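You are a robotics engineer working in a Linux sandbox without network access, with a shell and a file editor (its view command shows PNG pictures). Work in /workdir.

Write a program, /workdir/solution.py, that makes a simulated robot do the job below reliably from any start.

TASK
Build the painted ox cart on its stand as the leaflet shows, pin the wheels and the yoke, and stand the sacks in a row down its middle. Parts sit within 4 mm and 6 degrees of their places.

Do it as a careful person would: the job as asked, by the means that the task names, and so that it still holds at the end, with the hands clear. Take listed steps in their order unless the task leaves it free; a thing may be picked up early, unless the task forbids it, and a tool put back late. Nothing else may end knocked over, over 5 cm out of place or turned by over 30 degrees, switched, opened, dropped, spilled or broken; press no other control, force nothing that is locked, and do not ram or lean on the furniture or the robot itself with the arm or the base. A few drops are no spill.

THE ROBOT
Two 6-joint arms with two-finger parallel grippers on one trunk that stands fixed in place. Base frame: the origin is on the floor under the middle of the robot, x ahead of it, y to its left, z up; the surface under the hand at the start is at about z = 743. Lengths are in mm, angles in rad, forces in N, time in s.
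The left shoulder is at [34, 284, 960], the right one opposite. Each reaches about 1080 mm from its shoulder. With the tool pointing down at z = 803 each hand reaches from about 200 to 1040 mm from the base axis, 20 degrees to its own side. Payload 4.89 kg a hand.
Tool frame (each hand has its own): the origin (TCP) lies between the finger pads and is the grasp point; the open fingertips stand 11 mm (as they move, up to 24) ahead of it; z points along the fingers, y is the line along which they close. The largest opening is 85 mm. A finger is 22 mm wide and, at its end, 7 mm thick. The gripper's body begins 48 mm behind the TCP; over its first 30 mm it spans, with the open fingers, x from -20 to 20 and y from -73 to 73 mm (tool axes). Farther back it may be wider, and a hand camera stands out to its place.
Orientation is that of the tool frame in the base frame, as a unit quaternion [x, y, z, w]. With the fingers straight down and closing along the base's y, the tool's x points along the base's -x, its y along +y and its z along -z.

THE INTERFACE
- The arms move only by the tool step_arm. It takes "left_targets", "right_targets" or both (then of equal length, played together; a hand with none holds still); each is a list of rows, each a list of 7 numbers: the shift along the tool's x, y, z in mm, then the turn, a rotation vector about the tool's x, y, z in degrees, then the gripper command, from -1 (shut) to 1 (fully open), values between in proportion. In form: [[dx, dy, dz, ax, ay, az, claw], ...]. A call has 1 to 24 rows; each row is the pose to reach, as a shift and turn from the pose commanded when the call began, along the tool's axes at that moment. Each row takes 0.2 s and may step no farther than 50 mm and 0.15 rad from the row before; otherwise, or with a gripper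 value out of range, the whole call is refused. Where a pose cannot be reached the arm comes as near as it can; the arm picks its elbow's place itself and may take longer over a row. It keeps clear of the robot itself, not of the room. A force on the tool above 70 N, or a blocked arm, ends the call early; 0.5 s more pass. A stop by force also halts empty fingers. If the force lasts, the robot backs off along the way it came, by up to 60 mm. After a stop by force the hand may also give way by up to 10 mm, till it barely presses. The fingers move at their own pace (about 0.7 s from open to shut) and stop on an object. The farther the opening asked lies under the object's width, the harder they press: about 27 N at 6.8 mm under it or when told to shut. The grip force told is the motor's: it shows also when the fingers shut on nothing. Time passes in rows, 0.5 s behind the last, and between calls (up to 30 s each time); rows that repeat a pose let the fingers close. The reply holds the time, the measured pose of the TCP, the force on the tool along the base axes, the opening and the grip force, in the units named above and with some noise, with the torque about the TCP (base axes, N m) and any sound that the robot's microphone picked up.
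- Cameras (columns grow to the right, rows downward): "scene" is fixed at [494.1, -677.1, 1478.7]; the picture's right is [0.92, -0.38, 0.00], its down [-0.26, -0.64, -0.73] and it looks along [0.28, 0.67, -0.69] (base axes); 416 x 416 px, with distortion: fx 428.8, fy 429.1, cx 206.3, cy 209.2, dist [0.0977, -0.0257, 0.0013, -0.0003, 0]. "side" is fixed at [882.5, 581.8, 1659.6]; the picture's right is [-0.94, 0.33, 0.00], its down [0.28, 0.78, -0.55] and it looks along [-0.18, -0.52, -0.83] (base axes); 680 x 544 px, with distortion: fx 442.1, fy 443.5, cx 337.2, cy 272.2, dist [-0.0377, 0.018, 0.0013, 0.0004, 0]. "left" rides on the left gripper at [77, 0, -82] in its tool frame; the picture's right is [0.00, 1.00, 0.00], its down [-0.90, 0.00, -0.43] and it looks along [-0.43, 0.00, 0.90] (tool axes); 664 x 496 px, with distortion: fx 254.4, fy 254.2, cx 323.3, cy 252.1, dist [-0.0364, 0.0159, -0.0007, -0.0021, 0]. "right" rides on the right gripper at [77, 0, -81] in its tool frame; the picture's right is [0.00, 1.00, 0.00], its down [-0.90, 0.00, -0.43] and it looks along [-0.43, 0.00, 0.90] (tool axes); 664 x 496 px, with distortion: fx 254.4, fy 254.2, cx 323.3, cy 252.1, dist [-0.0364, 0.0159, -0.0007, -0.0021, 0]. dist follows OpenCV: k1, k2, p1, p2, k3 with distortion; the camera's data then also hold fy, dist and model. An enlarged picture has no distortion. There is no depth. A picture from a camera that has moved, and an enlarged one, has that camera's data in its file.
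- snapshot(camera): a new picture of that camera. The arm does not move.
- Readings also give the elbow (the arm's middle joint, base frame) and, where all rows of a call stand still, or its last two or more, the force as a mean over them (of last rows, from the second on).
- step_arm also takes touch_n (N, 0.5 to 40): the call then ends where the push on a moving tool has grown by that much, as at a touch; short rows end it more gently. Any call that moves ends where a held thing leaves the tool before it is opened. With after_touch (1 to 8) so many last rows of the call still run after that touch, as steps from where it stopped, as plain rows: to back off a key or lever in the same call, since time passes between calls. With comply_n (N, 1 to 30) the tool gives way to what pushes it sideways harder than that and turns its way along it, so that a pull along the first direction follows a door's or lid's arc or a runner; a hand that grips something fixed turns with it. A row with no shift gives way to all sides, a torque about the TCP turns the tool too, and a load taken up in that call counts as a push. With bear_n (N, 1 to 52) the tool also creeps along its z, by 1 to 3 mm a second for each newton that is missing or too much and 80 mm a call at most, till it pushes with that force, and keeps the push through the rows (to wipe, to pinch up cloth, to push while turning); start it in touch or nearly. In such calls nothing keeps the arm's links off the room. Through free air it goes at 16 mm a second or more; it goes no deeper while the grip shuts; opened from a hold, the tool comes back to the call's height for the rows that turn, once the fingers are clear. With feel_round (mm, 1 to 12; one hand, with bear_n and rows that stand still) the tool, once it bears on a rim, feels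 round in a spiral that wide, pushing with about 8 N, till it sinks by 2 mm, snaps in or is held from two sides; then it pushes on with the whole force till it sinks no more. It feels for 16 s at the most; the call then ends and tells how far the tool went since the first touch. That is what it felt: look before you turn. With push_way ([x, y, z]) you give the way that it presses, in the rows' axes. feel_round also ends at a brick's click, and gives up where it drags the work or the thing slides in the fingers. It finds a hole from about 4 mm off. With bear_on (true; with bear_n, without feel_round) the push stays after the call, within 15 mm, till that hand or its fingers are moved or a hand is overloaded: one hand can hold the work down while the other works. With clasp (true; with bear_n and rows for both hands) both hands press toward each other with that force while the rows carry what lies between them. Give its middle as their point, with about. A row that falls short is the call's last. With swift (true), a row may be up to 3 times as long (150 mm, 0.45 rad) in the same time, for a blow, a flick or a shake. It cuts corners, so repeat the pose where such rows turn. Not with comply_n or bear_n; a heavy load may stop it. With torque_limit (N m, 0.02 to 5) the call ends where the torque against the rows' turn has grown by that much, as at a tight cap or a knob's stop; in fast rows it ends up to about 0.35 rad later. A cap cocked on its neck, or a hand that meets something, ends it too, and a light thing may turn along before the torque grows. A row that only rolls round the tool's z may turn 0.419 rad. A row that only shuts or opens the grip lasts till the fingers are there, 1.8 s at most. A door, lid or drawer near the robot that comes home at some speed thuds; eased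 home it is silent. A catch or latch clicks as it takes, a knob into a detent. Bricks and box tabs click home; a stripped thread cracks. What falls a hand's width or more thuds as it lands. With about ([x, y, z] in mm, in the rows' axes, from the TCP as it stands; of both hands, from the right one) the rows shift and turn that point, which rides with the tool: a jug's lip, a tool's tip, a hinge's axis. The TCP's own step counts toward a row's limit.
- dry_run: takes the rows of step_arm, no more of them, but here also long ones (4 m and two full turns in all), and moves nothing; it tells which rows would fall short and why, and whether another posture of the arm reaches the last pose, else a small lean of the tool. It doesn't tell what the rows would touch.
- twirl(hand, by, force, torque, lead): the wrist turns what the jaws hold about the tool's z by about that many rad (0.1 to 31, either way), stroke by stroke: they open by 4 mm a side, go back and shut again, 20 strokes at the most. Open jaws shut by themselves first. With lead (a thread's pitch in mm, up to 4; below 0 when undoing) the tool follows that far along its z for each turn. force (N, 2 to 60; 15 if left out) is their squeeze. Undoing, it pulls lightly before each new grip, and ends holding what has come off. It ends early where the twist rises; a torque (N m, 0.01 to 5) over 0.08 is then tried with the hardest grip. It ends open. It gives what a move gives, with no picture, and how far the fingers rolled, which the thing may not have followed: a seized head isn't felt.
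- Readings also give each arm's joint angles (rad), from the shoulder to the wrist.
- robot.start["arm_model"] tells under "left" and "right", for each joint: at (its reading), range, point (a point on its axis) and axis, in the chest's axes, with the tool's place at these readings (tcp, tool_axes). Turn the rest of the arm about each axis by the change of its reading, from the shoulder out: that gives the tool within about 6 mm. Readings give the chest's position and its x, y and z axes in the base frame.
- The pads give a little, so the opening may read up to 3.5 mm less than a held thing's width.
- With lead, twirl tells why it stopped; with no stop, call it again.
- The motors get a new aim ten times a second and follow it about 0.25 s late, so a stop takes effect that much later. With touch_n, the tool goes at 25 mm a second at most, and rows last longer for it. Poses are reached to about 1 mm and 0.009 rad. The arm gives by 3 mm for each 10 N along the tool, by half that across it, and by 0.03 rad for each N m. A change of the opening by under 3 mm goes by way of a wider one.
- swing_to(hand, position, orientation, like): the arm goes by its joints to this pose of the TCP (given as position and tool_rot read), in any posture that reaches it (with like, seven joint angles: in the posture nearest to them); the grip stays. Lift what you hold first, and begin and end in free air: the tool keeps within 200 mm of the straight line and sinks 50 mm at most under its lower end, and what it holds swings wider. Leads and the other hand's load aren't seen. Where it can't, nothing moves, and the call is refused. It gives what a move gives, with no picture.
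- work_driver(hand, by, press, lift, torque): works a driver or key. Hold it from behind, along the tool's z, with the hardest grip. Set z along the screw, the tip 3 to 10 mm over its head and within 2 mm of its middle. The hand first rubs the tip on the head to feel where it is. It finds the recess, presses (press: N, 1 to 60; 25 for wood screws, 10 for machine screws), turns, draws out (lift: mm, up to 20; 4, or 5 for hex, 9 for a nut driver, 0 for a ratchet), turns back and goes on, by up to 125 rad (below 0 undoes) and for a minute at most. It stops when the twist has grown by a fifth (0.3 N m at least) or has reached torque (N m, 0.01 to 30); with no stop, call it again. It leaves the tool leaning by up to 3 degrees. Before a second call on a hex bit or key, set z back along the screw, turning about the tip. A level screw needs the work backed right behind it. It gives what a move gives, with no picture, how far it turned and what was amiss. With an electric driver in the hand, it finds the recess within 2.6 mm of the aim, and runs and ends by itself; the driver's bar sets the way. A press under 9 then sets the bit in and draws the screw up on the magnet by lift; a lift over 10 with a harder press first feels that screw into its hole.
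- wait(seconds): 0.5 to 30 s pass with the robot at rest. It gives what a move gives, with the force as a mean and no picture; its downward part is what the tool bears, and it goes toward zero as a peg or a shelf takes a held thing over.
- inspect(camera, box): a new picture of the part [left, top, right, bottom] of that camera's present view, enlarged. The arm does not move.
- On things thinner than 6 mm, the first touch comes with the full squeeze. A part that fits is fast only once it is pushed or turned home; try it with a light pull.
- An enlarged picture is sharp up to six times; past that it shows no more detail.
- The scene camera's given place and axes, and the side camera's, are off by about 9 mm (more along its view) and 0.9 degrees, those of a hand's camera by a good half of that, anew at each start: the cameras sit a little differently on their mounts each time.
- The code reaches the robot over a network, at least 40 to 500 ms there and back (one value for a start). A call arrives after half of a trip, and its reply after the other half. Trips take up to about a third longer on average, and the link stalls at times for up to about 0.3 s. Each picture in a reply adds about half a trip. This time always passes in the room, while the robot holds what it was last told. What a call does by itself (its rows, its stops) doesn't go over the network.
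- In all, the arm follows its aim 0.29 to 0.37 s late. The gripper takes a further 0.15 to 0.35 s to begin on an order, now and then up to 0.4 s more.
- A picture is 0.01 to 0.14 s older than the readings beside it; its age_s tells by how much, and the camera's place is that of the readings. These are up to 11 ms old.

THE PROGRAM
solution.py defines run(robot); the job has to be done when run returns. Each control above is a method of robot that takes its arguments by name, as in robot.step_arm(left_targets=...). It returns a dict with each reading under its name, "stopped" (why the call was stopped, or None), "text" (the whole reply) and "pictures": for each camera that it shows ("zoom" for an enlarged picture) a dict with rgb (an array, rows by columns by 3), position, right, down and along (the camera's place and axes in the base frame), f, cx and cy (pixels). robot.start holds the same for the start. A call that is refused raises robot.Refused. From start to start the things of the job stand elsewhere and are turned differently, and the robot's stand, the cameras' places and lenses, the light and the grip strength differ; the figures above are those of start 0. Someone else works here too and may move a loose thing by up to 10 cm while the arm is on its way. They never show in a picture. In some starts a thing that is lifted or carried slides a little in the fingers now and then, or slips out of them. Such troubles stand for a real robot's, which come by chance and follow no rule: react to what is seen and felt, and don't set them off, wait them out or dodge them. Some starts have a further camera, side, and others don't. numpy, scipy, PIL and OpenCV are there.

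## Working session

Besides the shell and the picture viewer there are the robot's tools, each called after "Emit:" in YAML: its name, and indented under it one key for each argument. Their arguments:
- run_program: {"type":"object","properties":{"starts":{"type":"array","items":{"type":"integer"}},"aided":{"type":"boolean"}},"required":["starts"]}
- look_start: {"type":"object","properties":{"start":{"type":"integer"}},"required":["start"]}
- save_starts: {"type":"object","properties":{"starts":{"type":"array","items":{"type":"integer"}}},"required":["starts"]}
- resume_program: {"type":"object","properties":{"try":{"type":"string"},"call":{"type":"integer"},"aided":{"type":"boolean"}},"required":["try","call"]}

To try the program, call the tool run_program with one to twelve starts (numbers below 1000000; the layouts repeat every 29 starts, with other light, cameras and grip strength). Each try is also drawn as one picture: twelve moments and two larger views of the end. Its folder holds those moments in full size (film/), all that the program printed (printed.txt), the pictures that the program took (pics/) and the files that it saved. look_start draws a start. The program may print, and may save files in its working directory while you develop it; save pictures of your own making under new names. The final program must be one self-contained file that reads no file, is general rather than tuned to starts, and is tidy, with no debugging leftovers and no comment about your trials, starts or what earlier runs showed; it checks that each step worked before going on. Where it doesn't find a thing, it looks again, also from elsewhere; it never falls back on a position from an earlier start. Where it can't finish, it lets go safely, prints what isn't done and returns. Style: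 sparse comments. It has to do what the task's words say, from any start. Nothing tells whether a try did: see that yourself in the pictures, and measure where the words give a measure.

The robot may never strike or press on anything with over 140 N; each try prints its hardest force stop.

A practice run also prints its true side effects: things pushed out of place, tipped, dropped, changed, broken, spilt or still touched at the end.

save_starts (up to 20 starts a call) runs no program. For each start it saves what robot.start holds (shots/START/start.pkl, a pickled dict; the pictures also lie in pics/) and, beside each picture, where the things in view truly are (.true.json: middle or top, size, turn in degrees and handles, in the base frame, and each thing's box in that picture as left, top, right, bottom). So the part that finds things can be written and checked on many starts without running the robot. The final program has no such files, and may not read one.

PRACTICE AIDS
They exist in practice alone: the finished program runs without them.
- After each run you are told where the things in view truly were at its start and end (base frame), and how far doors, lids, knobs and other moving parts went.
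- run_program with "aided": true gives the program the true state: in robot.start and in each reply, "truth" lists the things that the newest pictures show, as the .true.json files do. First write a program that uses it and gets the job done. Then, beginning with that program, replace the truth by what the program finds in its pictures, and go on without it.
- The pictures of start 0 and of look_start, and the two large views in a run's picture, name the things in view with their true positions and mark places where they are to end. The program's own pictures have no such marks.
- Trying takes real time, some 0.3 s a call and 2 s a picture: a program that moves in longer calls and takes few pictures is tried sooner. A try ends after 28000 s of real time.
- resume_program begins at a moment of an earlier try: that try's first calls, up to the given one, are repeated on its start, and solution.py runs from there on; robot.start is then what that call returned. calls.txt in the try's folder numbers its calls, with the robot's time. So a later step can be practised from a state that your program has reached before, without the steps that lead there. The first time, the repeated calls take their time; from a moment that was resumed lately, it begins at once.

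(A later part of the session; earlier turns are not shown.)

```bash
cd /workdir && cat src/e_*.py src/f_*.py
```

```text
# ---------------------------------------------------------------- the arms

UPPER_ARM, FOREARM, WRIST_OFFSET, WRIST, TOOL = 425.0, 392.0, 134.0, 100.0, 242.0
JOINT_LOW = np.array([-2.9, -1.5, 0.3, -1.1, 0.3, -2.98])
JOINT_HIGH = np.array([2.9, 1.9, 2.75, 4.7, 2.84, 2.98])
FLANGE = pose(R=np.array([[-1, 0, 0], [0, 0, -1], [0, -1, 0.0]]))
MIRROR = np.diag([1.0, -1, 1, 1])
OPEN, HEADROOM = 85.0, TABLE + 95
NO_LOAD = np.zeros((0, 4))


def chain(a, b, radius, gap):
    """Balls (x, y, z, radius) along a line."""
    n = int(np.linalg.norm(np.subtract(b, a)) / gap) + 2
    return np.c_[np.linspace(a, b, n), np.full(n, radius)]


def carry(T, balls):
    return np.c_[apply(T, balls[:, :3]), balls[:, 3]]


def linkage(width):
    """Lines (y0, z0, y1, z1, radius, half breadth) of one finger, the pad first."""
    h, tip = width / 2, finger_reach(width)
    swing = np.arctan2(tip + 33, h - 5.7) - 0.99
    crank = (30.6 + 31.7 * np.cos(swing), -83.5 + 31.7 * np.sin(swing))
    return [(h + 3.7, tip - 3.7, h + 3.7, tip - 35, 3.7, 11), (h + 8.5, tip - 11, h + 8.5, tip - 42, 5, 8),
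            (h + 8, tip - 44.5, h + 25.5, tip - 51, 7.5, 16), (13.2, -77.5, h + 7.5, tip - 44.5, 6.5, 19.5),
            (h + 25.5, tip - 51, *crank, 7.5, 15), (*crank, 30.6, -83.5, 8, 15)]


@functools.lru_cache(None)
def hand_balls(width):
    """The hand with its camera, as balls in the tool frame."""
    balls = [chain((0, 0, -112), (0, 0, -250), 44, 25), chain((0, -18, -84), (0, 18, -84), 25, 18),
             chain((83, -9, -98), (83, 9, -98), 27, 20), chain((75, 0, -103), (35, 0, -124), 9, 12),
             chain((-41, 0, -96), (-41, 0, -108), 25, 20)]
    balls += [chain((x, side * (width / 2 + 1.2), finger_reach(width) - 1), (x, side * (width / 2 + 6.5), finger_reach(width) - 1), 1.2, 9)
              for x in (-10, 10) for side in (1, -1)]
    for y0, z0, y1, z1, r, half in linkage(width):
        for side, x in itertools.product((1, -1), (r - half, 0, half - r)):
            balls.append(chain((x, side * y0, z0), (x, side * y1, z1), r, 1.7 * r))
    return np.concatenate(balls)


@functools.lru_cache(None)
def hand_mesh(width):
    """The hand as it blocks a camera's view."""
    mesh = Mesh().box(-23, 23, -42, 42, -140, -66, PLAIN, plain=True)
    mesh.prism(circle(41, 10), -300, -95, PLAIN, plain=True).box(-58, -30, -17, 17, -120, -83, PLAIN, plain=True)
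    mesh.box(-19, 19, -15, 15, -32, -8, PLAIN, NOMINAL_MOUNT, plain=True)
    across = turn('y', 90) @ turn('z', 90)
    for y0, z0, y1, z1, r, half in linkage(width):
        for side in (1, -1):
            a, b = np.array([side * y0, z0]), np.array([side * y1, z1])
            d = unit(b - a) * (r + 0.8)
            e = np.array([-d[1], d[0]])
            mesh.prism(np.array([a - d - e, b + d - e, b + d + e, a - d + e]), -half - 0.8, half + 0.8,
                       PLAIN, across, plain=True)
    return mesh


def gap_between(a, b):
    return (distance.cdist(a[:, :3], b[:, :3]) - a[:, 3:] - b[:, 3]).min()


def lowest(balls):
    return (balls[:, 2] - balls[:, 3]).min()


class Room:
    """Blocks, and the other arm's balls, to keep clear of."""

    def __init__(self, blocks, balls=None):
        self.poses, self.half, self.round = (np.array(k) for k in zip(*blocks))
        extent = (np.abs(self.poses[:, :3, :3]) @ self.half[..., None])[..., 0]
        self.low, self.high = self.poses[:, :3, 3] - extent, self.poses[:, :3, 3] + extent
        self.balls = balls

    def gaps(self, balls):
        """The gap to each block and, last, to the other arm, in mm and told up to 40."""
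        gaps = np.full(len(self.poses) + 1, 40.0)
        reach = balls[:, 3:] + 40
        near = ((balls[:, :3] - reach < self.high[:, None]) & (balls[:, :3] + reach > self.low[:, None])).all(2)
        i, j = np.flatnonzero(near.any(1)), near.any(0)
        if len(i):
            gaps[i] = (signed_distance(self.poses[i], self.half[i], self.round[i], balls[j, :3]) - balls[j, 3]).min(1)
        if self.balls is not None:
            gaps[-1] = gap_between(balls, self.balls) - 12
        return np.minimum(gaps, 40)

    def clearance(self, balls):
        return self.gaps(balls).min()


class Camera:
    def __init__(self):
        self.error, self.offset = np.eye(4), np.eye(4)
        self.white = np.ones(3, np.float32)


class Mishap(Exception):
    """A step went wrong and has to be begun again."""


class Arm:
    """One arm: its kinematics, its readings and its moves."""

    def __init__(self, robot, name):
        self.robot, self.name = robot, name
        self.flip = np.eye(4) if name == 'left' else MIRROR
        self.side = self.flip[1, 1]
        start = robot.start
        self.base = np.add(start['arm_model'][name]['point'][0], start['chest position']) * [1, self.side, 1]
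        self.camera = Camera()
        self.read(start)
        self.opening = self.width
        self.bias, self.bumped = SAME, False
        self.held = self.grasp = self.hold = None

    def read(self, reply):
        get = lambda key: reply[f'{self.name}_{key}']
        self.sensed = pose(get('position'), Rotation.from_quat(get('tool_rot')).as_matrix())
        self.width = float(get('width'))
        self.force = np.array(reply.get(f'{self.name}_mean force', get('force')), float)
        self.torque = np.array(get('wrist_torque'), float)
        self.stopped = reply['stopped']

    @property
    def at(self):
        return self.camera.offset @ self.sensed

    def play(self, spread=(0.6, 0.6, 0.6, 0.25, 0.25, 0.25)):
        """An unknown for fit: the hand may be off its readings by about spread."""
        frame = pose(self.sensed[:3, 3])
        return lambda x: setattr(self.camera, 'offset', self.bias @ frame @ twist(x) @ inv(frame)), spread

    def joints(self, T, slack=0.0):
        """Joint angles for this tool pose with the elbow up, or None."""
        T = self.flip @ T @ self.flip
        w = T[:3, 3] - TOOL * T[:3, 2] - self.base
        if np.hypot(w[0], w[1]) < 2 * WRIST_OFFSET:
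            return None
        q1 = -np.arctan2(w[1], w[0]) - np.arcsin(WRIST_OFFSET / np.hypot(w[0], w[1]))
        A = turn('z', np.degrees(q1))[:3, :3]
        w, R = A @ w, A @ T[:3, :3]
        q5, phi = np.arccos(np.clip(-R[1, 2], -1, 1)), np.arctan2(-R[0, 2], -R[2, 2])
        M = (turn('y', np.degrees(phi)) @ turn('x', np.degrees(q5)) @ FLANGE)[:3, :3].T @ R
        a, b = w[0] - WRIST * np.cos(phi), w[2] + WRIST * np.sin(phi)
        c = (a * a + b * b - UPPER_ARM ** 2 - FOREARM ** 2) / (2 * UPPER_ARM * FOREARM)
        if abs(c) > 1:
            return None
        q3 = np.arccos(c)
        q2 = np.arctan2(a, b) - np.arctan2(FOREARM * np.sin(q3), UPPER_ARM + FOREARM * c)
        q = np.array([q1, q2, q3, q2 + q3 - phi, q5, -np.arctan2(M[1, 0], M[0, 0])])
        return q if np.all((q > JOINT_LOW - slack) & (q < JOINT_HIGH + slack)) else None

    def frames(self, q):
        """Shoulder, elbow, first wrist joint and tool, of the arm taken as a left one."""
        q = np.degrees(q)
        shoulder = pose(self.base) @ turn('z', -q[0]) @ turn('y', q[1])
        elbow = shoulder @ shift(z=UPPER_ARM) @ turn('y', q[2])
        wrist = elbow @ shift(z=FOREARM) @ turn('y', -q[3])
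        tool = wrist @ shift(WRIST, -WRIST_OFFSET) @ turn('x', q[4]) @ shift(y=-TOOL) @ FLANGE @ turn('z', -q[5])
        return shoulder, elbow, wrist, tool

    def tool(self, q):
        return self.flip @ self.frames(q)[3] @ self.flip

    LINKS = (chain((0, -138, 0), (0, -138, UPPER_ARM), 66, 70),
             chain((0, -7, 0), (0, -7, FOREARM), 54, 45),
             np.concatenate([chain((0, 8, 0), (0, -WRIST_OFFSET, 0), 52, 35),
                             chain((-15, -WRIST_OFFSET, 0), (WRIST, -WRIST_OFFSET, 0), 52, 35)]))

    def balls(self, q, width=None, load=None):
        *links, tool = self.frames(q)
        if load is None:
            load = carry(self.held.local, self.held.kind.balls) if self.held else NO_LOAD
        hand = [hand_balls(round(max(self.width, self.opening) if width is None else width)), load]
        return np.concatenate([carry(self.flip @ T, b) for T, b in zip(links, self.LINKS)]
                              + [carry(self.flip @ tool @ self.flip, np.concatenate(hand))])

    LINK_MESHES = (Mesh().prism(circle(64, 8), -60, UPPER_ARM + 60, PLAIN, plain=True),
                   Mesh().prism(circle(50, 8), -50, FOREARM + 45, PLAIN, plain=True),
                   Mesh().box(-48, WRIST, -46, 46, -46, 46, PLAIN, plain=True))

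    def solids(self):
        offsets = (-138, -7, -WRIST_OFFSET)
        return [(hand_mesh(round(self.width)), self.at)] + [
            (mesh, self.flip @ T @ shift(y=y) @ self.flip) for mesh, T, y in zip(self.LINK_MESHES, self.frames(self.q), offsets)]

    @property
    def q(self):
        return self.joints(self.at, slack=1.0)

    def run(self, poses, **options):
        """Runs through tool poses, each a row; true if it ended at a touch."""
        claw = float(np.clip(2 * self.opening / OPEN - 1, -1, 1))
        origin = self.at
        for i in range(0, len(poses), 24):
            rows = [[*map(float, untwist(inv(origin) @ T)), claw] for T in poses[i:i + 24]]
            self.read(self.robot.step_arm(**{self.name + '_targets': rows}, **options))
            if self.stopped:
                if 'as much as was asked' not in self.stopped:
                    self.bumped = 'left the tool' not in self.stopped
                    raise Mishap(f'{self.name} arm: {self.stopped}')
                break
            origin = poses[i:i + 24][-1]
        return bool(self.stopped)

    def line(self, goal, step=8.0, **options):
        """A straight, exact move; with touch_n it ends at a touch."""
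        start = self.at
        v = untwist(inv(start) @ goal)
        n = int(max(np.linalg.norm(v[:3]) / step, np.linalg.norm(v[3:]) / min(step, 5))) + 1
        return self.run([start @ twist(v * (i + 1) / n) for i in range(n)], comply_n=30, **options)

    def settle(self, goal, point, within=0.3, tries=3):
        """Shifts the tool till a point that rides with it is where goal has it."""
        for _ in range(tries):
            miss = apply(goal, point) - apply(self.at, point)
            if np.linalg.norm(miss) < within:
                break
            self.line(moved(self.at, miss))

    def grip(self, opening):
        self.opening = opening
        self.run([self.at] * 2)

    def wait(self, seconds=0.5):
        self.read(self.robot.wait(seconds=seconds))

    def between(self, qa, qb, step, bend):
        """Joint angles from qa to qb, so close that the tool steps no more than step mm and bend degrees."""
        n = 1
        while True:
            qs = np.linspace(qa, qb, n + 1)
            tools = [self.tool(q) for q in qs]
            worst = max(max(np.divide(apart(a, b), (step, bend))) for a, b in zip(tools, tools[1:]))
            if worst <= 1:
                return list(qs[1:])
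            n = int(n * worst) + 1

    def raised(self, T, lift):
        """The pose lifted, and drawn toward the shoulder as far as its reach needs."""
        inward = unit((self.base * [1, self.side, 1] - T[:3, 3]) * [1, 1, 0])
        options = [moved(T, lift * (UP + k * inward)) for k in (0, 0.25, 0.5, 1)]
        return next((T for T in options if self.joints(T) is not None), options[-1])

    def route(self, room, goal, margin=14.0):
        """Joint angles of a clear way to goal, or None."""
        qa, qb = self.q, self.joints(goal)
        if qa is None or qb is None:
            return None
        ends = [(self.tool(q), room.gaps(self.balls(q)), lowest(self.balls(q))) for q in (qa, qb)]
        if ends[1][1].min() < -1 or ends[1][1][-1] < 5:
            return None

        def clear(a, b):
            for q in self.between(a, b, 16, 5):
                p, balls = self.tool(q)[:3, 3], self.balls(q)
                need = np.min([gaps - 1.5 + 0.1 * np.linalg.norm(p - E[:3, 3]) for E, gaps, _ in ends], 0)
                floor = min([HEADROOM] + [z - 10 + 0.5 * np.linalg.norm((p - E[:3, 3])[:2]) for E, _, z in ends])
                if lowest(balls) < floor or np.any(room.gaps(balls) < np.minimum(need, margin)):
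                    return False
            return True

        def ways():
            yield []
            lifts = sorted(itertools.product((0, 40, 90, 150, 230), repeat=2), key=sum)[1:]
            for la, lb in lifts:
                yield [self.joints(self.raised(T, lift), 0.05) for (T, *_), lift in zip(ends, (la, lb)) if lift]
            chance = np.random.default_rng(0)
            for _ in range(150):
                a, b = (self.joints(moved(T, chance.uniform((-1, -1, 0), (1, 1, 1.5)) * chance.uniform(20, 130)), 0.05)
                        for T, *_ in ends)
                middle = (qa + qb) / 2 + chance.normal((-0.1, -0.3, 0, 0, 0, 0), 0.25)
                yield [a, np.clip(middle, JOINT_LOW, JOINT_HIGH), b]

        for vias in ways():
            if all(q is not None for q in vias):
                stops = [qa, *vias, qb]
                if all(clear(a, b) for a, b in zip(stops, stops[1:])):
                    return stops
        return None

    def follow(self, stops):
        self.camera.offset = self.bias
        step = 24 if self.held else 36
        qs = [q for a, b in zip(stops, stops[1:]) for q in self.between(a, b, step, 6.5)]
        if len(qs) > 1:
            qs = [(stops[0] + qs[0]) / 2] + qs
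        before = ([stops[0]] + qs)[-2]
        qs[-1:] = [before + (qs[-1] - before) * k for k in (0.6, 0.85, 0.95, 1.0)]
        return self.run([self.tool(q) for q in qs])


# ---------------------------------------------------------------- finding things

class Thing:
    """A thing at a pose relative to its parent: the room (None), another thing or an arm."""

    def __init__(self, kind, local=SAME, parent=None):
        self.kind, self.local, self.parent = kind, local, parent

    @property
    def at(self):
        return self.local if self.parent is None else self.parent.at @ self.local

    @property
    def centre(self):
        return apply(self.at, self.kind.centre)

    def hand_to(self, parent):
        self.local, self.parent = (self.at if parent is None else inv(parent.at) @ self.at), parent

    def blocks(self):
        at = self.at
        return [(at @ T, half, round_) for T, half, round_ in self.kind.blocks]

    def play(self, spread, pivot=None):
        """An unknown for fit: the thing may shift and turn along its parent's axes by about spread."""
        start = self.local
        frame = pose(apply(start, self.kind.centre if pivot is None else pivot))
        return lambda x: setattr(self, 'local', frame @ twist(x) @ inv(frame) @ start), spread


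def slack(owner, name, spread):
    """An unknown for fit: the pose owner.name may be off by about spread."""
    start = getattr(owner, name)
    return lambda x: setattr(owner, name, start @ twist(x)), spread


def fit(views, things, unknowns, others, reaches, spacing=7.0):
    """Sets the unknowns so that the things' edges meet those in the pictures.

    reaches are the search widths in mm, round by round. Gives for each thing the share of its
    edges that the pictures bear out.
    """
    spread = np.concatenate([np.asarray(s, float) for _, s in unknowns])
    x = np.zeros(len(spread))

    def across(k=None, nudge=0.0):
        for i in range(len(unknowns)) if k is None else [k // 6]:
            unknowns[i][0]((x + nudge * (np.arange(len(x)) == k))[6 * i:6 * i + 6])
        cameras = {view: inv(view.pose) for view in views}
        poses = {thing: thing.at for thing in things}
        return np.concatenate([(view.pixels(apply(cameras[view] @ poses[thing], P)) * n).sum(1)
                               for view, thing, P, n in found])

    for reach_mm in reaches:
        found, goal, clear, width, owner = [], [], [], [], []
        solids = {thing: (thing.kind.mesh, thing.at) for thing in [*things, *others]}
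        for view, (k, thing) in itertools.product(views, enumerate(things)):
            rest = [solid for other, solid in solids.items() if other is not thing]
            P, uv, normal, colours = outline(view, *solids[thing], rest, spacing)
            if len(P):
                scale = view.f / np.median(apply(inv(view.pose) @ thing.at, P)[:, 2])
                reach = float(np.clip(reach_mm * scale, 1.3, 60))
                offset, response = find_edges(view, uv, normal, colours, reach)
                found.append((view, thing, P, normal))
                goal.append((uv * normal).sum(1) + offset)
                clear.append(response)
                width.append(np.full(len(P), reach))
                owner.append(np.full(len(P), k))
        if not found:
            return [0.0] * len(things)
        goal, clear, width, owner = map(np.concatenate, (goal, clear, width, owner))
        now = across()
        J = np.zeros((len(now), len(x)))
        for k in range(len(x)):
            J[:, k] = (across(k, 0.01) - now) / 0.01
            unknowns[k // 6][0](x[k - k % 6:k - k % 6 + 6])
        for narrow in (1e3, 1.0, 0.7, 0.5, 0.4, 0.4):
            miss = goal - now - (0 if narrow > 1 else J @ dx)
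            weight = clear / (1 + (miss / (min(narrow, 1.5) * width)) ** 2) ** 2 / np.maximum(width, 2.0) ** 2
            dx = np.linalg.solve(J.T @ (weight[:, None] * J) + np.diag(spread ** -2),
                                 J.T @ (weight * (goal - now)) - x / spread ** 2)
        x += dx
        across()
    met = (np.abs(goal - now - J @ dx) < 0.7 * width) * np.minimum(clear / 0.25, 1)
    return [met[owner == k].sum() / ((owner == k).sum() + 3) for k in range(len(things))]


def render(view, solids):
    """Depth and index of the nearest solid, at every second pixel."""
    shape = tuple((view.size[::-1] + 1) // 2)
    nearness, index = np.zeros(shape, np.float32), np.full(shape, -1)
    for k, (mesh, T) in enumerate(solids):
        T = inv(view.pose) @ T
        tris, normals = apply(T, mesh.tris), mesh.normals @ T[:3, :3].T
        height = (tris[:, 0] * normals).sum(1)
        corners = view.pixels(tris) / 2
        low = np.maximum(np.floor(corners.min(1)), 0).astype(int)
        high = np.minimum(np.ceil(corners.max(1)) + 1, shape[::-1]).astype(int)
        for i in np.flatnonzero((height < -0.1) & (tris[..., 2].min(1) > 5) & (high > low).all(1)):
            (u0, v0), (u1, v1) = low[i], high[i]
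            mask = np.zeros((v1 - v0, u1 - u0), np.uint8)
            cv2.fillConvexPoly(mask, ((corners[i] - low[i]) * 8).astype(np.int32), 1, shift=3)
            a, b, c = normals[i] / height[i]
            plane = (a * (2 * np.arange(u0, u1) - view.centre[0]) / view.f + c
                     + b * (2 * np.arange(v0, v1)[:, None] - view.centre[1]) / view.f)
            plane = np.clip(plane, 1 / tris[i, :, 2].max(), 1 / tris[i, :, 2].min())
            closer = (mask > 0) & (plane > nearness[v0:v1, u0:u1])
            nearness[v0:v1, u0:u1][closer] = plane[closer]
            index[v0:v1, u0:u1][closer] = k
    return 1 / np.maximum(nearness, 1e-5), index


MOTLEY = (PAINTED, PAPER, RED, BLUE)
ALIKE = {YELLOW: (BRASS,), BRASS: (YELLOW, JUTE), JUTE: (TAN, YELLOW, BRASS), RED: (ORANGE,),
         PAINTED: (ORANGE, YELLOW, GREEN, BRASS), PAPER: (TAN, JUTE)}


class Evidence:
    """Where several pictures agree on a colour that the known things don't account for."""

    def __init__(self, views, known):
        self.views, self.known, self.ranges = views, known, {}
        self.renders = [render(v, [(t.kind.mesh, t.at) for t in known] + v.blockers) for v in views]

    def open_range(self, colour):
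        """For each picture, how far each pixel tells about this colour."""
        if colour not in self.ranges:
            alike = [k for k, t in enumerate(self.known) if t.kind.colour in ALIKE.get(colour, ()) + (colour, *MOTLEY)]
            self.ranges[colour] = [depth * ~ndimage.binary_dilation(np.isin(index, alike)) for depth, index in self.renders]
        return self.ranges[colour]

    def level(self, colour, P):
        total, count = np.zeros(P.shape[:-1], np.float32), np.zeros(P.shape[:-1], np.float32)
        for view, far in zip(self.views, self.open_range(colour)):
            local = apply(inv(view.pose), P)
            uv = view.pixels(local)
            u, v = np.moveaxis(np.clip(uv + 0.5, 0, view.size - 1).astype(int), -1, 0)
            told = view.inside(uv) & (local[..., 2] > 20) & (far[v // 2, u // 2] > local[..., 2] - 4)
            total += told * np.log(0.15 + 0.85 * view.tint(colour)[v, u])
            count += told
        mean = (np.exp(total / np.maximum(count, 1)) - 0.15) / 0.85
        return mean * np.minimum(count / min(len(self.views), 2.5), 1)

    def seeds(self, kind, low, high, count):
        """The likeliest places of the kind's centre within a box."""
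        gap = max(kind.size / 3, 4.0)
        P = np.stack(np.meshgrid(*(np.arange(a, b + gap, gap) for a, b in zip(low, high)), indexing='ij'), -1)
        level = ndimage.gaussian_filter(self.level(kind.colour, P), 0.6 * kind.size / gap, mode='constant')
        peaks = (level == ndimage.maximum_filter(level, int(4 * kind.size / gap) | 1)) & (level > 0.01)
        return P[peaks][np.argsort(-level[peaks])[:count]]

    def score(self, members, poses):
        """How well the (kind, pose) members, put at each of the poses, match."""
        total = 0
        for kind, T in members:
            P = apply(T, np.r_[kind.body, kind.around]) @ poses[:, :3, :3].swapaxes(1, 2) + poses[:, None, :3, 3]
            level = self.level(kind.colour, P)
            total += level[:, :len(kind.body)].mean(1) - 0.5 * level[:, len(kind.body):].mean(1)
        return total / len(members)

    def climb(self, members, T, resting):
        """The best score and pose near T; what rests only slides and turns on its support."""
        kind, local = members[0]
        pivot = apply(local, kind.centre)
        spread = 0.3 * np.abs(local[:3, :3]) @ np.abs(kind.body - kind.centre).max(0) + 2
        chance = np.random.default_rng(0)
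        for scale in (1.0, 1.0, 0.7, 0.5, 0.35, 0.25, 0.15):
            x = chance.normal(size=(60, 6)) * scale
            x[0] = 0
            step = (x[:, :3] * spread) @ T[:3, :3].T * [1, 1, not resting]
            spin = x[:, 3:] * ((0, 0, 7) if resting else 14)
            poses = np.tile(SAME, (len(x), 1, 1))
            poses[:, :3, :3] = Rotation.from_rotvec(spin, degrees=True).as_matrix() @ T[:3, :3]
            poses[:, :3, 3] = apply(T, pivot) + step - poses[:, :3, :3] @ pivot
            scores = self.score(members, poses)
            T = poses[scores.argmax()]
        return scores.max(), T

    def resting(self, members, rest, seed, level, count=2):
        """Poses (score, pose) of members that rest on a level with the first one's centre near seed."""
        kind, T = members[0]
        upright = len(members) == 1 and kind.round and abs(rest[2, 2]) > 0.999
        poses = np.array([yaw @ rest for yaw in turns(1 if upright else 24)])
        poses[:, :2, 3] = seed[:2] - (poses[:, :3, :3] @ apply(T, kind.centre))[:, :2]
        poses[:, 2, 3] += level
        scores = self.score(members, poses)
        peaks = np.flatnonzero((scores >= np.roll(scores, 1)) & (scores >= np.roll(scores, -1)))
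        return [self.climb(members, poses[i], True) for i in peaks[np.argsort(-scores[peaks])[:count]]]

    def tumbled(self, kind, seed, count=3):
        """Poses (score, pose) of a part that is turned any way with its centre near seed."""
        poses = np.tile(SAME, (400, 1, 1))
        poses[:, :3, :3] = Rotation.random(len(poses), random_state=0).as_matrix()
        poses[:, :3, 3] = seed - poses[:, :3, :3] @ kind.centre
        order = list(np.argsort(-self.score([(kind, SAME)], poses)))
        best = []
        while len(best) < count:
            best.append(poses[order[0]])
            order = [i for i in order if kind.apart(poses[i], best[-1])[1] > 50]
        return [self.climb([(kind, SAME)], T, False) for T in best]
```

```bash
cd /workdir && cat src/g_*.py src/h_*.py
```

```text
# ---------------------------------------------------------------- looking round

TABLE_BLOCK = block(480, 1300, -1500, 1500, TABLE - 60, TABLE)
WORK_LOW, WORK_HIGH = np.array([490, -660, TABLE]), np.array([1060, 660, TABLE + 60])
COARSE, FINE = (24, 16, 10, 6, 4), (4, 2, 1, 0.5, 0.3)
SHOVED, SLIDING = (15, 15, 0.01, 0.01, 0.01, 5), (2, 2, 0.01, 0.01, 0.01, 0.5)


def tool_down(p, yaw=0.0, pitch=0.0):
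    return pose(p) @ turn('z', yaw) @ turn('y', 180 - pitch)


def looking(eye, target, roll):
    """The tool's pose when its camera has the target in view, clear of the fingers."""
    z = unit(target - eye)
    down = unit(UP - z * z[2])
    return pose(eye, np.c_[np.cross(down, z), down, z]) @ turn('z', roll) @ turn('x', -12) @ inv(NOMINAL_MOUNT)


def strain(q):
    """A cost for postures near full stretch or near a joint's end."""
    return 4 * max(0.75 - q[2], 0) + 3 * np.maximum(0.3 - np.minimum(q - JOINT_LOW, JOINT_HIGH - q), 0).sum()


class Cell:
    """The arms, the things on the table, and the means to see and get round them."""

    def __init__(self, robot):
        self.robot = robot
        self.arms = [Arm(robot, name) for name in HANDS]
        self.things, self.stand = [], None
        self.chance, self.variety = np.random.default_rng(0), 0.0
        self.unseen = [block(480, 1300, -900, 900, TABLE, TABLE + 160), block(960, 1300, -500, 500, TABLE, TABLE + 320)]

    def other(self, arm):
        return self.arms[arm is self.arms[0]]

    def room(self, arm=None, without=()):
        """What is in the way; with an arm given, the other arm too."""
        fixed = [t for t in self.things if t not in without and t.parent not in self.arms]
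        other = arm and self.other(arm)
        return Room([TABLE_BLOCK, *self.unseen, *(b for t in fixed for b in t.blocks())], other and other.balls(other.q))

    def go(self, arm, goal):
        stops = arm.route(self.room(arm), goal)
        if stops is None and self.park(self.other(arm)):
            stops = arm.route(self.room(arm), goal)
        if stops is None:
            raise Mishap(f'no clear way for the {arm.name} arm')
        arm.follow(stops)
        if apart(arm.at, goal)[0] > 10:
            raise Mishap(f'the {arm.name} arm fell short')

    def park(self, arm):
        home = tool_down((520, 500 * arm.side, 1060), 0, 10)
        stops = apart(arm.at, home)[0] > 20 and arm.route(self.room(arm), home)
        if stops:
            arm.follow(stops)
        return bool(stops)

    def make_way(self, arm, poses):
        """Sends the other arm off if it is near where this one is to work."""
        other = self.other(arm)
        qs = [q for q in map(arm.joints, poses) if q is not None]
        if any(gap_between(arm.balls(q), other.balls(other.q)) < 35 for q in qs):
            if not (self.park(other) or self.park(arm) and self.park(other)):
                raise Mishap(f'the {other.name} arm is in the way')

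    def look(self, arm, P=None, margin=12.0):
        """A picture from the arm's camera, enlarged to the points P."""
        if P is None:
            picture = self.robot.snapshot(camera=arm.name)['pictures'][arm.name]
        else:
            lens = self.robot.start['pictures'][arm.name]
            size = np.array(lens['rgb'].shape[1::-1])
            local = apply(inv(arm.at @ NOMINAL_MOUNT @ arm.camera.error), P)
            depth = np.maximum(local[:, 2:], 30)
            uv = lens['f'] * local[:, :2] / depth + (lens['cx'], lens['cy'])
            pad = lens['f'] * margin / depth
            low, high = np.clip((uv - pad).min(0), 0, size), np.clip((uv + pad).max(0), 0, size)
            extent = size * np.clip(((high - low) / size).max(), 1 / 6, 1)
            corner = np.clip((low + high - extent) / 2, 0, size - extent)
            box = [int(k) for k in (*corner, *(corner + extent))]
            picture = self.robot.inspect(camera=arm.name, box=box)['pictures']['zoom']
        view = View(picture, arm.camera)
        view.blockers = [solid for each in self.arms for solid in each.solids()]
        return view

    def viewpoints(self, arm, P, without=(), across=(), beside=None, ranges=(230, 310)):
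        """Tool poses (cost, pose) that show the points P well and from another side than the eyes across."""
        centre, q_now, other = P.mean(0), arm.q, self.other(arm)
        options = []
        for azimuth, height, far in itertools.product(range(0, 360, 20), (20, 35, 50, 65, 80), ranges):
            ray = (turn('z', azimuth) @ turn('y', -height))[:3, 0]
            cost = far / 150 + sum(4 * (ray @ unit(eye - centre)) ** 2 for eye in across) + (not across) * (80 - height) / 30
            cost += self.variety * self.chance.random()
            for roll in (0, 90, 180, 270):
                T = looking(centre + far * ray, centre, roll)
                q = arm.joints(T)
                if q is not None:
                    options.append((cost + strain(q) + 0.15 * np.abs(q - q_now).sum(), tuple(centre + far * ray), T))
        room = self.room(arm if other.held else None)
        solids = [(t.kind.mesh, t.at) for t in self.things if t not in without]
        if beside is not None:
            room.balls = np.concatenate([other.balls(other.joints(T, 1.0)) for T in beside])
            solids += other.solids()
        hidden = functools.lru_cache(None)(lambda eye: 1 - in_sight(np.array(eye), P, solids).mean())
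        best = []
        for cost, eye, T in sorted(options, key=lambda option: option[0]):
            if len(best) >= 4 and cost > best[3][0]:
                break
            balls = arm.balls(arm.joints(T))
            if lowest(balls) > HEADROOM and room.clearance(balls) > 22:
                best = sorted(best + [(cost + 9 * hidden(eye), T)], key=lambda option: option[0])
        return best[:4]

    def view_from(self, arms, P, **wishes):
        """Takes one of the arms to where it sees the points P; gives that arm, or None."""
        options = [(cost, arm, T) for arm in arms for cost, T in self.viewpoints(arm, P, **wishes)]
        for _, arm, T in sorted(options, key=lambda option: option[0]):
            stops = arm.route(self.room(arm), T)
            if stops is None and not self.other(arm).held and self.park(self.other(arm)):
                stops = arm.route(self.room(arm), T)
            if stops:
                arm.follow(stops)
                return arm
        return None

    def views_of(self, P, count=2, margin=12.0, without=(), ranges=(230, 310)):
        """Pictures of the points P from different sides."""
        views = []
        for _ in range(count):
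            free = [arm for arm in self.arms if not arm.held]
            arm = self.view_from(free, P, without=without, across=[v.pose[:3, 3] for v in views], ranges=ranges)
            if arm:
                if not in_sight((arm.at @ NOMINAL_MOUNT)[:3, 3], P, self.other(arm).solids()).all():
                    self.park(self.other(arm))
                views.append(self.look(arm, P, margin))
        return views

    def sweep(self, again=0):
        """Pictures of the whole table; each further sweep takes them from other places."""
        views = []
        dx, dy = ((0, 0), (-60, -70), (40, 80))[again % 3]
        for arm in self.arms:
            self.park(self.other(arm))
            for x, y, yaw, pitch in ((640, 130, 0, 10), (790, 130, -150, -5), (800, 330, -90, 0), (620, 450, 0, 10)):
                T = tool_down((x + dx, (y + dy) * arm.side, 1050), yaw * arm.side, pitch)
                stops = arm.route(self.room(arm), T)
                if stops:
                    arm.follow(stops)
                    views.append(self.look(arm))
        return views

    def fit(self, views, things, unknowns, reaches=FINE):
        return fit(views, things, unknowns, [t for t in self.things if t not in things], reaches)

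    def riders(self, thing):
        return [t for t in self.things if t.parent is thing]

    def balance(self, views):
        """Takes each camera's colour cast from the grey of the table."""
        grid = fill([block(560, 950, -500, 500, TABLE, TABLE)], 12)
        for arm in self.arms:
            rgb = np.concatenate([sample(v.rgb, v.project(grid)[None])[0][v.sees(grid)] for v in views if v.camera is arm.camera])
            rgb = rgb[rgb.mean(1) > 40]
            rgb /= rgb.mean(1, keepdims=True)
            white = np.ones(3)
            for within in (0.25, 0.12, 0.06, 0.04):
                white = np.median(rgb[np.abs(rgb - white).max(1) < within], 0)
            arm.camera.white = white.astype(np.float32)

    def find_large(self, views, members, low, high):
        """The last of the members, with the others on it, if the first lies in the box; else None."""
        evidence = Evidence(views, self.things)
        kind = members[-1][0]
        options = [option for seed in evidence.seeds(members[0][0], low, high, 3)
                   for option in evidence.resting(members, kind.rests[0], seed, TABLE, 6)]
        tried = []
        for _, T in sorted(options, key=lambda option: -option[0])[:5]:
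            thing = Thing(kind, T)
            group = [thing] + [Thing(k, local, thing) for k, local in members[:-1]]
            tried.append((np.mean(self.fit(views, group, [thing.play(SHOVED)], COARSE)), group))
        support, group = max(tried, key=lambda option: option[0], default=(0, None))
        return group if support > 0.42 else None

    def find_leaflet(self, views):
        poses = np.array([shift(x, y, TABLE) @ turn('z', yaw) for x in range(860, 1160, 12)
                          for y in range(-360, 361, 15) for yaw in range(-15, 16, 5)])
        leaflet = Thing(LEAFLET, poses[Evidence(views, self.things).score([(LEAFLET, SAME)], poses).argmax()])
        support, = self.fit(views, [leaflet], [leaflet.play(SHOVED)], COARSE)
        return [leaflet] if support > 0.42 else None

    def find_furniture(self, views):
        """Finds the stand, the racks and the leaflet, and from them how the cameras sit on the hands."""
        self.things = []
        level = lambda y0, y1, z0, z1: ((WORK_LOW[0], y0, TABLE + z0), (WORK_HIGH[0], y1, TABLE + z1))
        for find in (lambda: self.find_large(views, [(STAND, SAME)], *level(-400, 400, 90, 130)),
                     lambda: self.find_large(views, rack_load(1) + [(RACK, SAME)], *level(0, 660, 35, 75)),
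                     lambda: self.find_large(views, rack_load(-1) + [(RACK, SAME)], *level(-660, 0, 35, 75)),
                     lambda: self.find_leaflet(views)):
            group = find()
            if group is None:
                return False
            self.things += group
        self.stand = self.things[0]
        for arm in self.arms:
            arm.camera.error = arm.camera.offset = arm.bias = SAME
        unknowns = [t.play((6, 6, 0.2, 0.02, 0.02, 2) if t.parent is None else (0.6, 0.6, 0.2, 0.3, 0.3, 0.5)) for t in self.things]
        unknowns += [slack(arm.camera, 'error', (4, 4, 8, 0.6, 0.6, 0.6)) for arm in self.arms]
        unknowns.append(slack(self.arms[1].camera, 'offset', (1, 1, 1, 0.02, 0.02, 0.02)))
        support = self.fit(views, self.things, unknowns, (10, 6, 4, 2, 1.5))
        self.arms[1].bias = self.arms[1].camera.offset
        return min(s for s, t in zip(support, self.things) if t.kind in (STAND, RACK)) > 0.6

    def levels(self, p):
        """Heights of the flat tops at or beside a point."""
        tops = {TABLE}
        for thing in self.things:
            for T, half, _ in thing.blocks() if thing.kind in (STAND, RACK) else ():
                if half[:2].min() > 30 and np.all(np.abs(apply(inv(T), p)[:2]) < half[:2] + 8):
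                    tops.add(T[2, 3] + half[2])
        return tops

    def search(self, kind, views, low, high, count=1):
        """Up to count parts of a kind, not yet known, with their centres in the box; the likeliest first."""
        evidence = Evidence(views, self.things)
        found = []
        for seed in evidence.seeds(kind, low, high, count + 3):
            options = [(score + 0.08, T, True) for level in self.levels(seed) for rest in [*kind.rests, SAME]
                       if abs(level + apply(rest, kind.centre)[2] - seed[2]) < 8 + 1.5 * kind.size
                       for score, T in evidence.resting([(kind, SAME)], rest, seed, level)]
            options += [(score, T, False) for score, T in evidence.tumbled(kind, seed)]
            options.sort(key=lambda option: -option[0])
            near = sorted(views, key=lambda v: -v.f * v.sees(seed[None])[0] / np.linalg.norm(v.pose[:3, 3] - seed))[:4]
            tried = []
            for score, T, resting in options[:6]:
                if score > max(0.15, 0.7 * options[0][0]):
                    part = Thing(kind, T)
                    spread = (4, 4, 0.6, 0.8, 0.8, 8) if resting else (4, 4, 4, 8, 8, 8)
                    support, = self.fit(near, [part], [part.play(spread)], (6, 4, 2, 1, 0.7))
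                    sunk = max(0, TABLE - 1.5 - apply(part.at, kind.mesh.tris)[..., 2].min())
                    match = evidence.score([(kind, SAME)], part.at[None])[0]
                    tried.append((support + 0.5 * match + 0.06 * resting - 0.05 * sunk, match, part))
            quality, match, part = max(tried, key=lambda option: option[0], default=(0, 0, None))
            if quality > 0.55 and match > 0.12:
                part.local = kind.squared(part.local)
                found.append((quality, part))
        parts = []
        for _, part in sorted(found, key=lambda option: -option[0]):
            if all(depth_in(p.blocks(), apply(part.at, kind.body)).min() > -1 for p in parts):
                parts.append(part)
        return parts[:count]

    def survey(self):
        views = []
        for again in range(3):
            views += self.sweep(again)
            self.balance(views)
            if self.stand is None or self.unseen:
                if not self.find_furniture(views):
                    continue
                self.unseen = []
            for kind, count in ((YOKE, 1), (SACK, 3), (PIN, 3)):
                missing = count - sum(t.kind is kind for t in self.things)
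                if missing:
                    self.things += self.search(kind, views, WORK_LOW, WORK_HIGH, missing)
            if sum(t.kind in (YOKE, SACK, PIN) for t in self.things) == 7:
                return


# ---------------------------------------------------------------- choosing grasps

BACK, HOVER, RISE = 65.0, 3.5, 30.0
GAPS = (6.0, 3.5, 2.0)
Stance = collections.namedtuple('Stance', 'cost spin gap drop')
Plan = collections.namedtuple('Plan', 'cost arm grasp take put')
NO_STANCE = Stance(np.inf, SAME, 0, 0)
NO_PLAN = Plan(np.inf, None, None, NO_STANCE, NO_STANCE)


def by_cost(option):
    return option[0]


def way_out(seat):
    """The way in which a part leaves its seat, and how far it goes till it is free."""
    if seat.parent is None:
        return UP, 0.0
    if seat.parent.kind is STAND:
        return seat.at[:3, 2], seat.kind.travel
    return UP, max(0.0, -apply(seat.local, seat.kind.mesh.tris)[..., 2].min())


def passage(arm, room, poses, width, limit):
    """The cost of tight gaps and awkward postures at these tool poses; endless if over the limit."""
    cost = 0.0
    for T in poses:
        q = arm.joints(T)
        gap = 0 if q is None else room.clearance(arm.balls(q, width, NO_LOAD))
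        cost += np.inf if gap < 0.2 else 1 / (gap + 0.5) + strain(q) / 8
        if cost >= limit:
            return np.inf
    return cost


def best_stance(arm, room, hold, width, seat, drops=(0,)):
    """How best to have the tool at hold, in the frame of a part that is at seat, and to get there and away."""
    out, travel = way_out(seat)
    hover = out * (travel + HOVER)
    options = []
    for spin, drop in itertools.product(seat.kind.same, drops):
        T = moved(seat.at, out * drop) @ spin @ hold
        q = arm.joints(T) if T[2, 2] < 0.2 and abs(T[2, 1]) < 0.8 else None
        if q is not None:
            options.append((strain(q) + 4 * abs(T[2, 1]) + drop / 3 + 0.1 * abs(q[5]), spin, drop, T))
    best, fitting = NO_STANCE, 0
    for cost, spin, drop, T in sorted(options, key=by_cost):
        if cost >= best.cost or fitting >= 4:
            break
        way = [moved(T, k * (hover - out * drop)) for k in (0, 0.5, 1)]
        cost += passage(arm, room, way + [arm.raised(way[-1], RISE)], width, best.cost - cost)
        fitting += np.isfinite(best.cost) and np.isfinite(cost)
        for gap in GAPS:
            total = cost + (GAPS[0] - gap) / 3
            if total < best.cost:
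                total += passage(arm, room, [T @ shift(z=-d) for d in (0, 12, 30, BACK)], width + 2 * gap, best.cost - total)
                best = min(best, Stance(total, spin, gap, drop), key=by_cost)
    return best


class Planner:
    """Plans moves of parts to seats while nothing else moves."""

    def __init__(self, cell):
        self.cell = cell
        self.room = functools.lru_cache(None)(lambda thing: cell.room(without=[thing]))
        self.stance = functools.lru_cache(None)(self.stance)

    def stance(self, arm, grasp, seat, drops=(0,)):
        return best_stance(arm, self.room(seat), grasp.T, grasp.span, seat, drops)

    def move(self, part, seat):
        """The best way to take a part to a seat in one grasp."""
        best = NO_PLAN
        for grasp, arm in itertools.product(part.kind.grasps, self.cell.arms):
            if grasp.cost < best.cost and (grasp.mounts or seat.parent is None):
                take = self.stance(arm, grasp, part)
                if grasp.cost + take.cost < best.cost:
                    put = self.stance(arm, grasp, seat, part.kind.drops if seat.parent else (0,))
                    best = min(best, Plan(grasp.cost + take.cost + put.cost, arm, grasp, take, put), key=by_cost)
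        return best

    def share_out(self, parts, seats):
        """The part for the first seat that leaves the easiest ones for the others, with its plan."""
        plans = {(part, seat): self.move(part, seat) for part in parts for seat in seats[:len(parts)]}
        best = min(itertools.permutations(parts, min(len(parts), len(seats))),
                   key=lambda order: sum(min(plans[pair].cost, 40 - k) for k, pair in enumerate(zip(order, seats))))
        return best[0], plans[best[0], seats[0]]

    def spots(self, part):
        """Free places on the table for the part, the roomiest first."""
        things = [t for t in self.cell.things if t is not part]
        edge = max(t.at[0, 3] for t in things if t.kind is LEAFLET)
        P = fill([block(edge - 400, edge - 160, -460, 460, TABLE + 20, TABLE + 20)], 20)
        free = depth_in([b for t in things for b in t.blocks()], P) - part.kind.mesh.radius
        rank = np.where(free > 12, np.minimum(free, 70) - 0.08 * np.abs(P[:, 1]), -np.inf)
        for _ in range(12):
            if np.isfinite(rank.max()):
                p = P[rank.argmax()]
                rank[np.linalg.norm(P - p, axis=1) < 70] = -np.inf
                rest = part.kind.rests[0]
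                yield from (Thing(part.kind, shift(*p[:2], TABLE) @ yaw @ rest) for yaw in turns(8))

    def detour(self, parts, seat):
        """The best (cost, part, spot, plan) to bring a part to a spot from which it can go on to the seat."""
        best = (np.inf, None, None, NO_PLAN)
        for part in parts:
            for spot in self.spots(part):
                first = self.move(part, spot)
                if first.cost < best[0]:
                    best = min(best, (first.cost + self.move(spot, seat).cost, part, spot, first), key=by_cost)
        return best
```

```bash
cd /workdir && cat src/i_*.py
```

```text
# ---------------------------------------------------------------- handling the parts

IN_HAND = (3, 0.8, 3, 1.2, 5, 1.2)
IN_SLOT = (0.7, 0.7, 0.2, 1, 1, 2)
ON_TABLE = (4, 4, 0.3, 0.5, 0.5, 6)
IN_SEAT = (0.3, 0.3, 0.1, 0.4, 0.4, 1.5)
ANY_WAY = (3, 3, 3, 4, 4, 4)
SEEN = 0.42


def spun_like(kind, T, model):
    """T, turned as the kind allows to be most like the model."""
    if not kind.round:
        return min((T @ S for S in kind.same), key=lambda option: apart(option, model)[1])
    R = T[:3, :3].T @ model[:3, :3]
    return T @ turn('z', np.degrees(np.arctan2(R[1, 0] - R[0, 1], R[0, 0] + R[1, 1])))


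def bounds(thing):
    return apply(thing.at, thing.kind.corners)


def mouths(seat):
    """Where the part's feet enter its seat."""
    out, travel = way_out(seat)
    return apply(seat.at, seat.kind.feet) + out * travel


def rims(seat):
    ring = np.c_[circle(12, 6), np.full(6, 2.0)] @ seat.at[:3, :3].T
    return (mouths(seat)[:, None] + ring).reshape(-1, 3)


class Hands(Cell):
    """Takes parts and puts them into their seats."""

    def __init__(self, robot):
        super().__init__(robot)
        self.seats, self.doubts = [], []

    def seat_of(self, part):
        """The seat in which the part sits, if any."""
        for seat in self.seats:
            if seat.kind is part.kind and part.parent is self.stand:
                off, turned = part.kind.apart(part.at, seat.at)
                if off < 3 and turned < 5:
                    return seat
        return None

    def doubt(self, thing, why):
        if thing not in self.doubts:
            self.doubts.append(thing)
        return Mishap(why)

    def sight(self, arm, part):
        """Measures a part that lies before the open hand."""
        views, holder = [self.look(arm, bounds(part), 25)], part.parent
        before = part.at
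        if holder:
            self.fit(views, [holder, *self.riders(holder)], [holder.play((3, 3, 0.01, 0.01, 0.01, 1))], (6, 3, 1.5))
        tried, start = [], part.local
        for k, spin in enumerate(turns(4 if part.kind is STAKE else 1)):
            part.local = start @ spin
            unknown = part.play(SLIDING if part is self.stand else IN_SLOT if holder else ON_TABLE)
            support, = self.fit(views, [part], [unknown], FINE[1:] if holder else (6, *FINE))
            tried.append((support + 0.04 * (k == 0), part.local))
        support, part.local = max(tried, key=by_cost)
        note('sight', part.kind.name, [t[0] for t in tried], untwist(inv(before) @ part.at))  #dev
        if support < SEEN:
            part.local = start
            raise self.doubt(part, f'the {part.kind.name} is not where it was')
        if part.kind.apart(before, part.at)[1] > 25:
            raise Mishap(f'the {part.kind.name} is turned another way')

    def seize(self, part, arm, grasp, stance):
        """Closes the hand on a part."""
        seat = part.at @ stance.spin
        grip = seat @ grasp.T
        self.make_way(arm, [grip, grip @ shift(z=-BACK), arm.raised(grip, 60)])
        arm.opening = min(grasp.span + 2 * stance.gap, OPEN)
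        self.go(arm, grip @ shift(z=-BACK))
        self.sight(arm, part)
        part.local = part.local @ inv(part.at) @ spun_like(part.kind, part.at, seat)
        grip = part.at @ grasp.T
        try:
            arm.line(grip @ shift(z=-48))
            if arm.run([grip @ shift(z=-d) for d in (42, 36, 30, 24, 18, 13, 9, 6, 4, 2, 1, 0)], comply_n=30, touch_n=5):
                note('touch on the way in', untwist(inv(grip) @ arm.at), arm.force)  #dev
                if apart(arm.at, grip)[0] > 3:
                    raise self.doubt(part, f'the hand met something on its way to the {part.kind.name}')
                arm.line(moved(arm.at, 1.5 * UP))
            arm.grip(0)
            note('grip', arm.width, untwist(inv(grip) @ arm.at), arm.force)  #dev
            if not max(grasp.width - 5, 2) < arm.width < grasp.span + 2.5:
                raise self.doubt(part, f'the grip on the {part.kind.name} is wrong')
        except Mishap:
            self.release(arm, grasp.span + 2 * stance.gap)
            raise

    def release(self, arm, opening):
        arm.grip(min(opening, OPEN))
        arm.line(arm.at @ shift(z=-BACK))

    def pick(self, part, plan):
        arm, grasp = plan.arm, plan.grasp
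        self.seize(part, arm, grasp, plan.take)
        out, travel = way_out(part)
        hover = moved(arm.at, out * (travel + HOVER))
        lie = part.local, part.parent
        part.hand_to(arm)
        part.local = twist(untwist(part.local @ grasp.T) * (1, 0, 1, 0, 1, 0)) @ inv(grasp.T)
        arm.held, arm.grasp, arm.hold = part, grasp, part.local
        if arm.line(hover, 5, touch_n=15):
            (part.local, part.parent), arm.held = lie, None
            self.release(arm, grasp.span + 2 * plan.take.gap)
            raise self.doubt(part, f'the {part.kind.name} is stuck')
        arm.line(arm.raised(hover, RISE))

    def guides(self, seat):
        """The parts on the cart that take the feet of the part for this seat, with their own seats."""
        return [(t, self.seat_of(t)) for t in self.riders(seat.parent)
                if self.seat_of(t) and depth_in(t.blocks(), mouths(seat)).min() < 1]

    def walls(self, seat):
        """The parts that hide the cart's bed round this seat, and so have to tell where the cart is."""
        return [t for t in self.riders(seat.parent) if seat.kind is SACK and t.kind in (STAKE, GATE, SIDE)]

    def gauge(self, arm, seat, watchers, reaches=FINE):
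        """Measures the held part against its seat, in the pictures of these arms."""
        part, holder = arm.held, seat.parent
        P = np.concatenate([bounds(part), rims(seat)])
        guides, walls = [guide for guide, _ in self.guides(seat)], self.walls(seat)
        views = [self.look(each, P, 55 if walls else 14) for each in watchers]
        start, before = arm.hold, (holder.local, [g.local for g in guides])

        def measure(slip):
            holder.local = before[0]
            for guide, local in zip(guides, before[1]):
                guide.local = local
            pivot = pose(apply(start, arm.grasp.point))
            part.local = pivot @ slip @ inv(pivot) @ start
            unknowns = [part.play(IN_HAND, arm.grasp.point), holder.play(SLIDING, apply(inv(holder.at), P.mean(0)))]
            unknowns += [each.play() for each in watchers] + [guide.play(IN_SEAT, np.zeros(3)) for guide in guides]
            return self.fit(views, [part, holder, *guides, *walls], unknowns, reaches)

        support = measure(SAME)
        if support[0] < 0.68 and len(views) > 1:
            slips = [shift(x, 0, z) @ turn('y', a) for x, z in ((0, 0), (0, 8), (8, 0), (-8, 0)) for a in (0, 15, -15, 35, -35)]
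            support = measure(max(slips, key=lambda slip: measure(slip)[0] + 0.08 * (slip is slips[0])))
        part.local = spun_like(part.kind, part.local, start)
        note('gauge', len(views), support, 'in hand', untwist(part.local @ arm.grasp.T), 'holder', untwist(inv(before[0]) @ holder.local)[[0, 1, 5]])  #dev
        if np.mean(sorted(support[1:])[-3:]) < SEEN:
            holder.local, part.local = before[0], start
            raise self.doubt(holder, f'the {holder.kind.name} is not where it was')
        if support[0] < SEEN:
            part.local = start
            raise Mishap(f'the {part.kind.name} is not seen in the hand')
        if np.any(np.array(part.kind.apart(start, part.local)) > (2.5, 4)):
            arm.hold = part.local

    def entry(self, seat):
        """The seat's pose, shifted as its guides are."""
        P, local = mouths(seat), []
        for guide, place in self.guides(seat):
            p = P[depth_in(guide.blocks(), P).argmin()]
            q = apply(guide.at @ inv(spun_like(guide.kind, place.at, guide.at)), p)
            local.append(apply(inv(seat.at), [p, q]))
        if not local:
            return seat.at
        p, q = np.array(local).swapaxes(0, 1)
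        slope = np.diff(q[:, 1] - p[:, 1])[0] / np.diff(p[:, 0])[0] if len(p) == 2 else 0
        return seat.at @ shift(*(q - p).mean(0)[:2]) @ turn('z', np.degrees(slope))

    def hold_stance(self, arm, seat):
        part = arm.held
        stance = best_stance(arm, self.room(), inv(part.local), arm.grasp.span, seat, part.kind.drops if seat.parent else (0,))
        if not np.isfinite(stance.cost):
            raise Mishap(f'the {part.kind.name} cannot be put there as it is held')
        return stance

    def watch(self, arm, seat, path):
        """Brings the other arm to where it sees what this one's own camera can't tell."""
        P = rims(seat)
        eyes = [(path[1] @ NOMINAL_MOUNT)[:3, 3]]
        if len(seat.kind.feet) > 1:
            eyes = [P.mean(0) + 200 * seat.at[:3, k] for k in (0, 0, 2)]
        watcher = self.view_from([self.other(arm)], P, without=[arm.held], beside=path, across=eyes)
        return [watcher] if watcher else []

    def put(self, arm, seat):
        """Slides the held part into its seat and lets go."""
        part = arm.held
        out, travel = way_out(seat)
        aim = lambda height, probe=SAME: moved(self.entry(seat), out * height) @ probe @ stance.spin @ inv(part.local)
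        watchers = [arm]
        for _ in range(3):
            planned, stance = arm.hold, self.hold_stance(arm, seat)
            path = [arm.raised(aim(travel + HOVER), RISE), aim(travel + HOVER), aim(0), aim(0) @ shift(z=-BACK)]
            self.make_way(arm, path)
            self.go(arm, path[0])
            if seat.parent:
                watchers = [arm] + self.watch(arm, seat, path)
                self.gauge(arm, seat, watchers, (7, *FINE))
            if arm.hold is planned:
                break
        try:
            if seat.parent:
                self.insert(arm, seat, aim, stance.drop, watchers)
            else:
                arm.line(aim(-2), 4, touch_n=4)
        except Mishap:
            if arm.width > 2:
                height = (arm.at - aim(0))[:3, 3] @ out
                arm.line(moved(arm.at, out * max(travel + HOVER - height, 0)))
                arm.line(arm.raised(arm.at, RISE))
            raise
        arm.held = None
        part.local, part.parent = seat.local @ stance.spin, seat.parent
        self.release(arm, arm.grasp.span + 2 * stance.gap)
        self.confirm(part, seat, watchers)

    def insert(self, arm, seat, aim, drop, watchers):
        part = arm.held
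        out, travel = way_out(seat)
        lever = 2 * np.abs(part.kind.feet[:, 0]).max()
        if arm.line(aim(travel + HOVER), 5, touch_n=5):
            raise Mishap(f'the {part.kind.name} met something on its way')
        for attempt in range(9):
            probe = SAME
            if attempt in (0, 1, 5):
                self.gauge(arm, seat, watchers)
            else:
                x, a, b = self.chance.normal(size=3) * (0.35 + 0.05 * attempt)
                probe = shift(x, (a + b) / 2 if lever else a) @ turn('z', np.degrees((a - b) / lever) if lever else 0)
            hover = aim(travel + HOVER, probe)
            arm.line(hover, 3)
            arm.settle(hover, apply(part.local, part.kind.feet.mean(0)))
            start, end = arm.at, drop or -1.2
            off = untwist(inv(hover @ part.local) @ start @ part.local)  #dev
            slow = np.arange(travel + HOVER - 1, max(travel - 5, end), -1.0)
            heights = [*slow, *np.linspace(slow[-1], end, int((slow[-1] - end) / 4) + 2)[1:]]
            touched = arm.run([moved(start, out * (h - travel - HOVER)) for h in heights], comply_n=30, touch_n=5)
            short = (arm.at - aim(0))[:3, 3] @ out
            note('insert', attempt, 'off', off, 'short', short, touched, 'then', untwist(inv(aim(short) @ part.local) @ part.at), arm.force, arm.torque)  #dev
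            if short < drop + 1.5:
                return
            arm.line(moved(arm.at, out * (travel + HOVER - short)), 5)
        raise Mishap(f'the {part.kind.name} does not go in')

    def confirm(self, part, seat, watchers):
        """Looks whether the part has stayed where it was put."""
        holder = seat.parent
        if holder is None:
            self.doubts.append(part)
            return
        walls = self.walls(seat)
        views = [self.look(each, bounds(part), 55 if walls else 22) for each in watchers]
        unknowns = [part.play(ANY_WAY), holder.play(SLIDING, apply(inv(holder.at), part.centre))]
        support = self.fit(views, [part, holder, *walls], unknowns + [each.play() for each in watchers])
        part.local = spun_like(part.kind, part.local, seat.local)
        note('confirm', support, untwist(inv(spun_like(part.kind, seat.local, part.local)) @ part.local))  #dev
        if min(support[0], max(support[1:])) < SEEN or holder is self.stand and not self.seat_of(part):
            raise self.doubt(part, f'the {part.kind.name} does not sit right')
```

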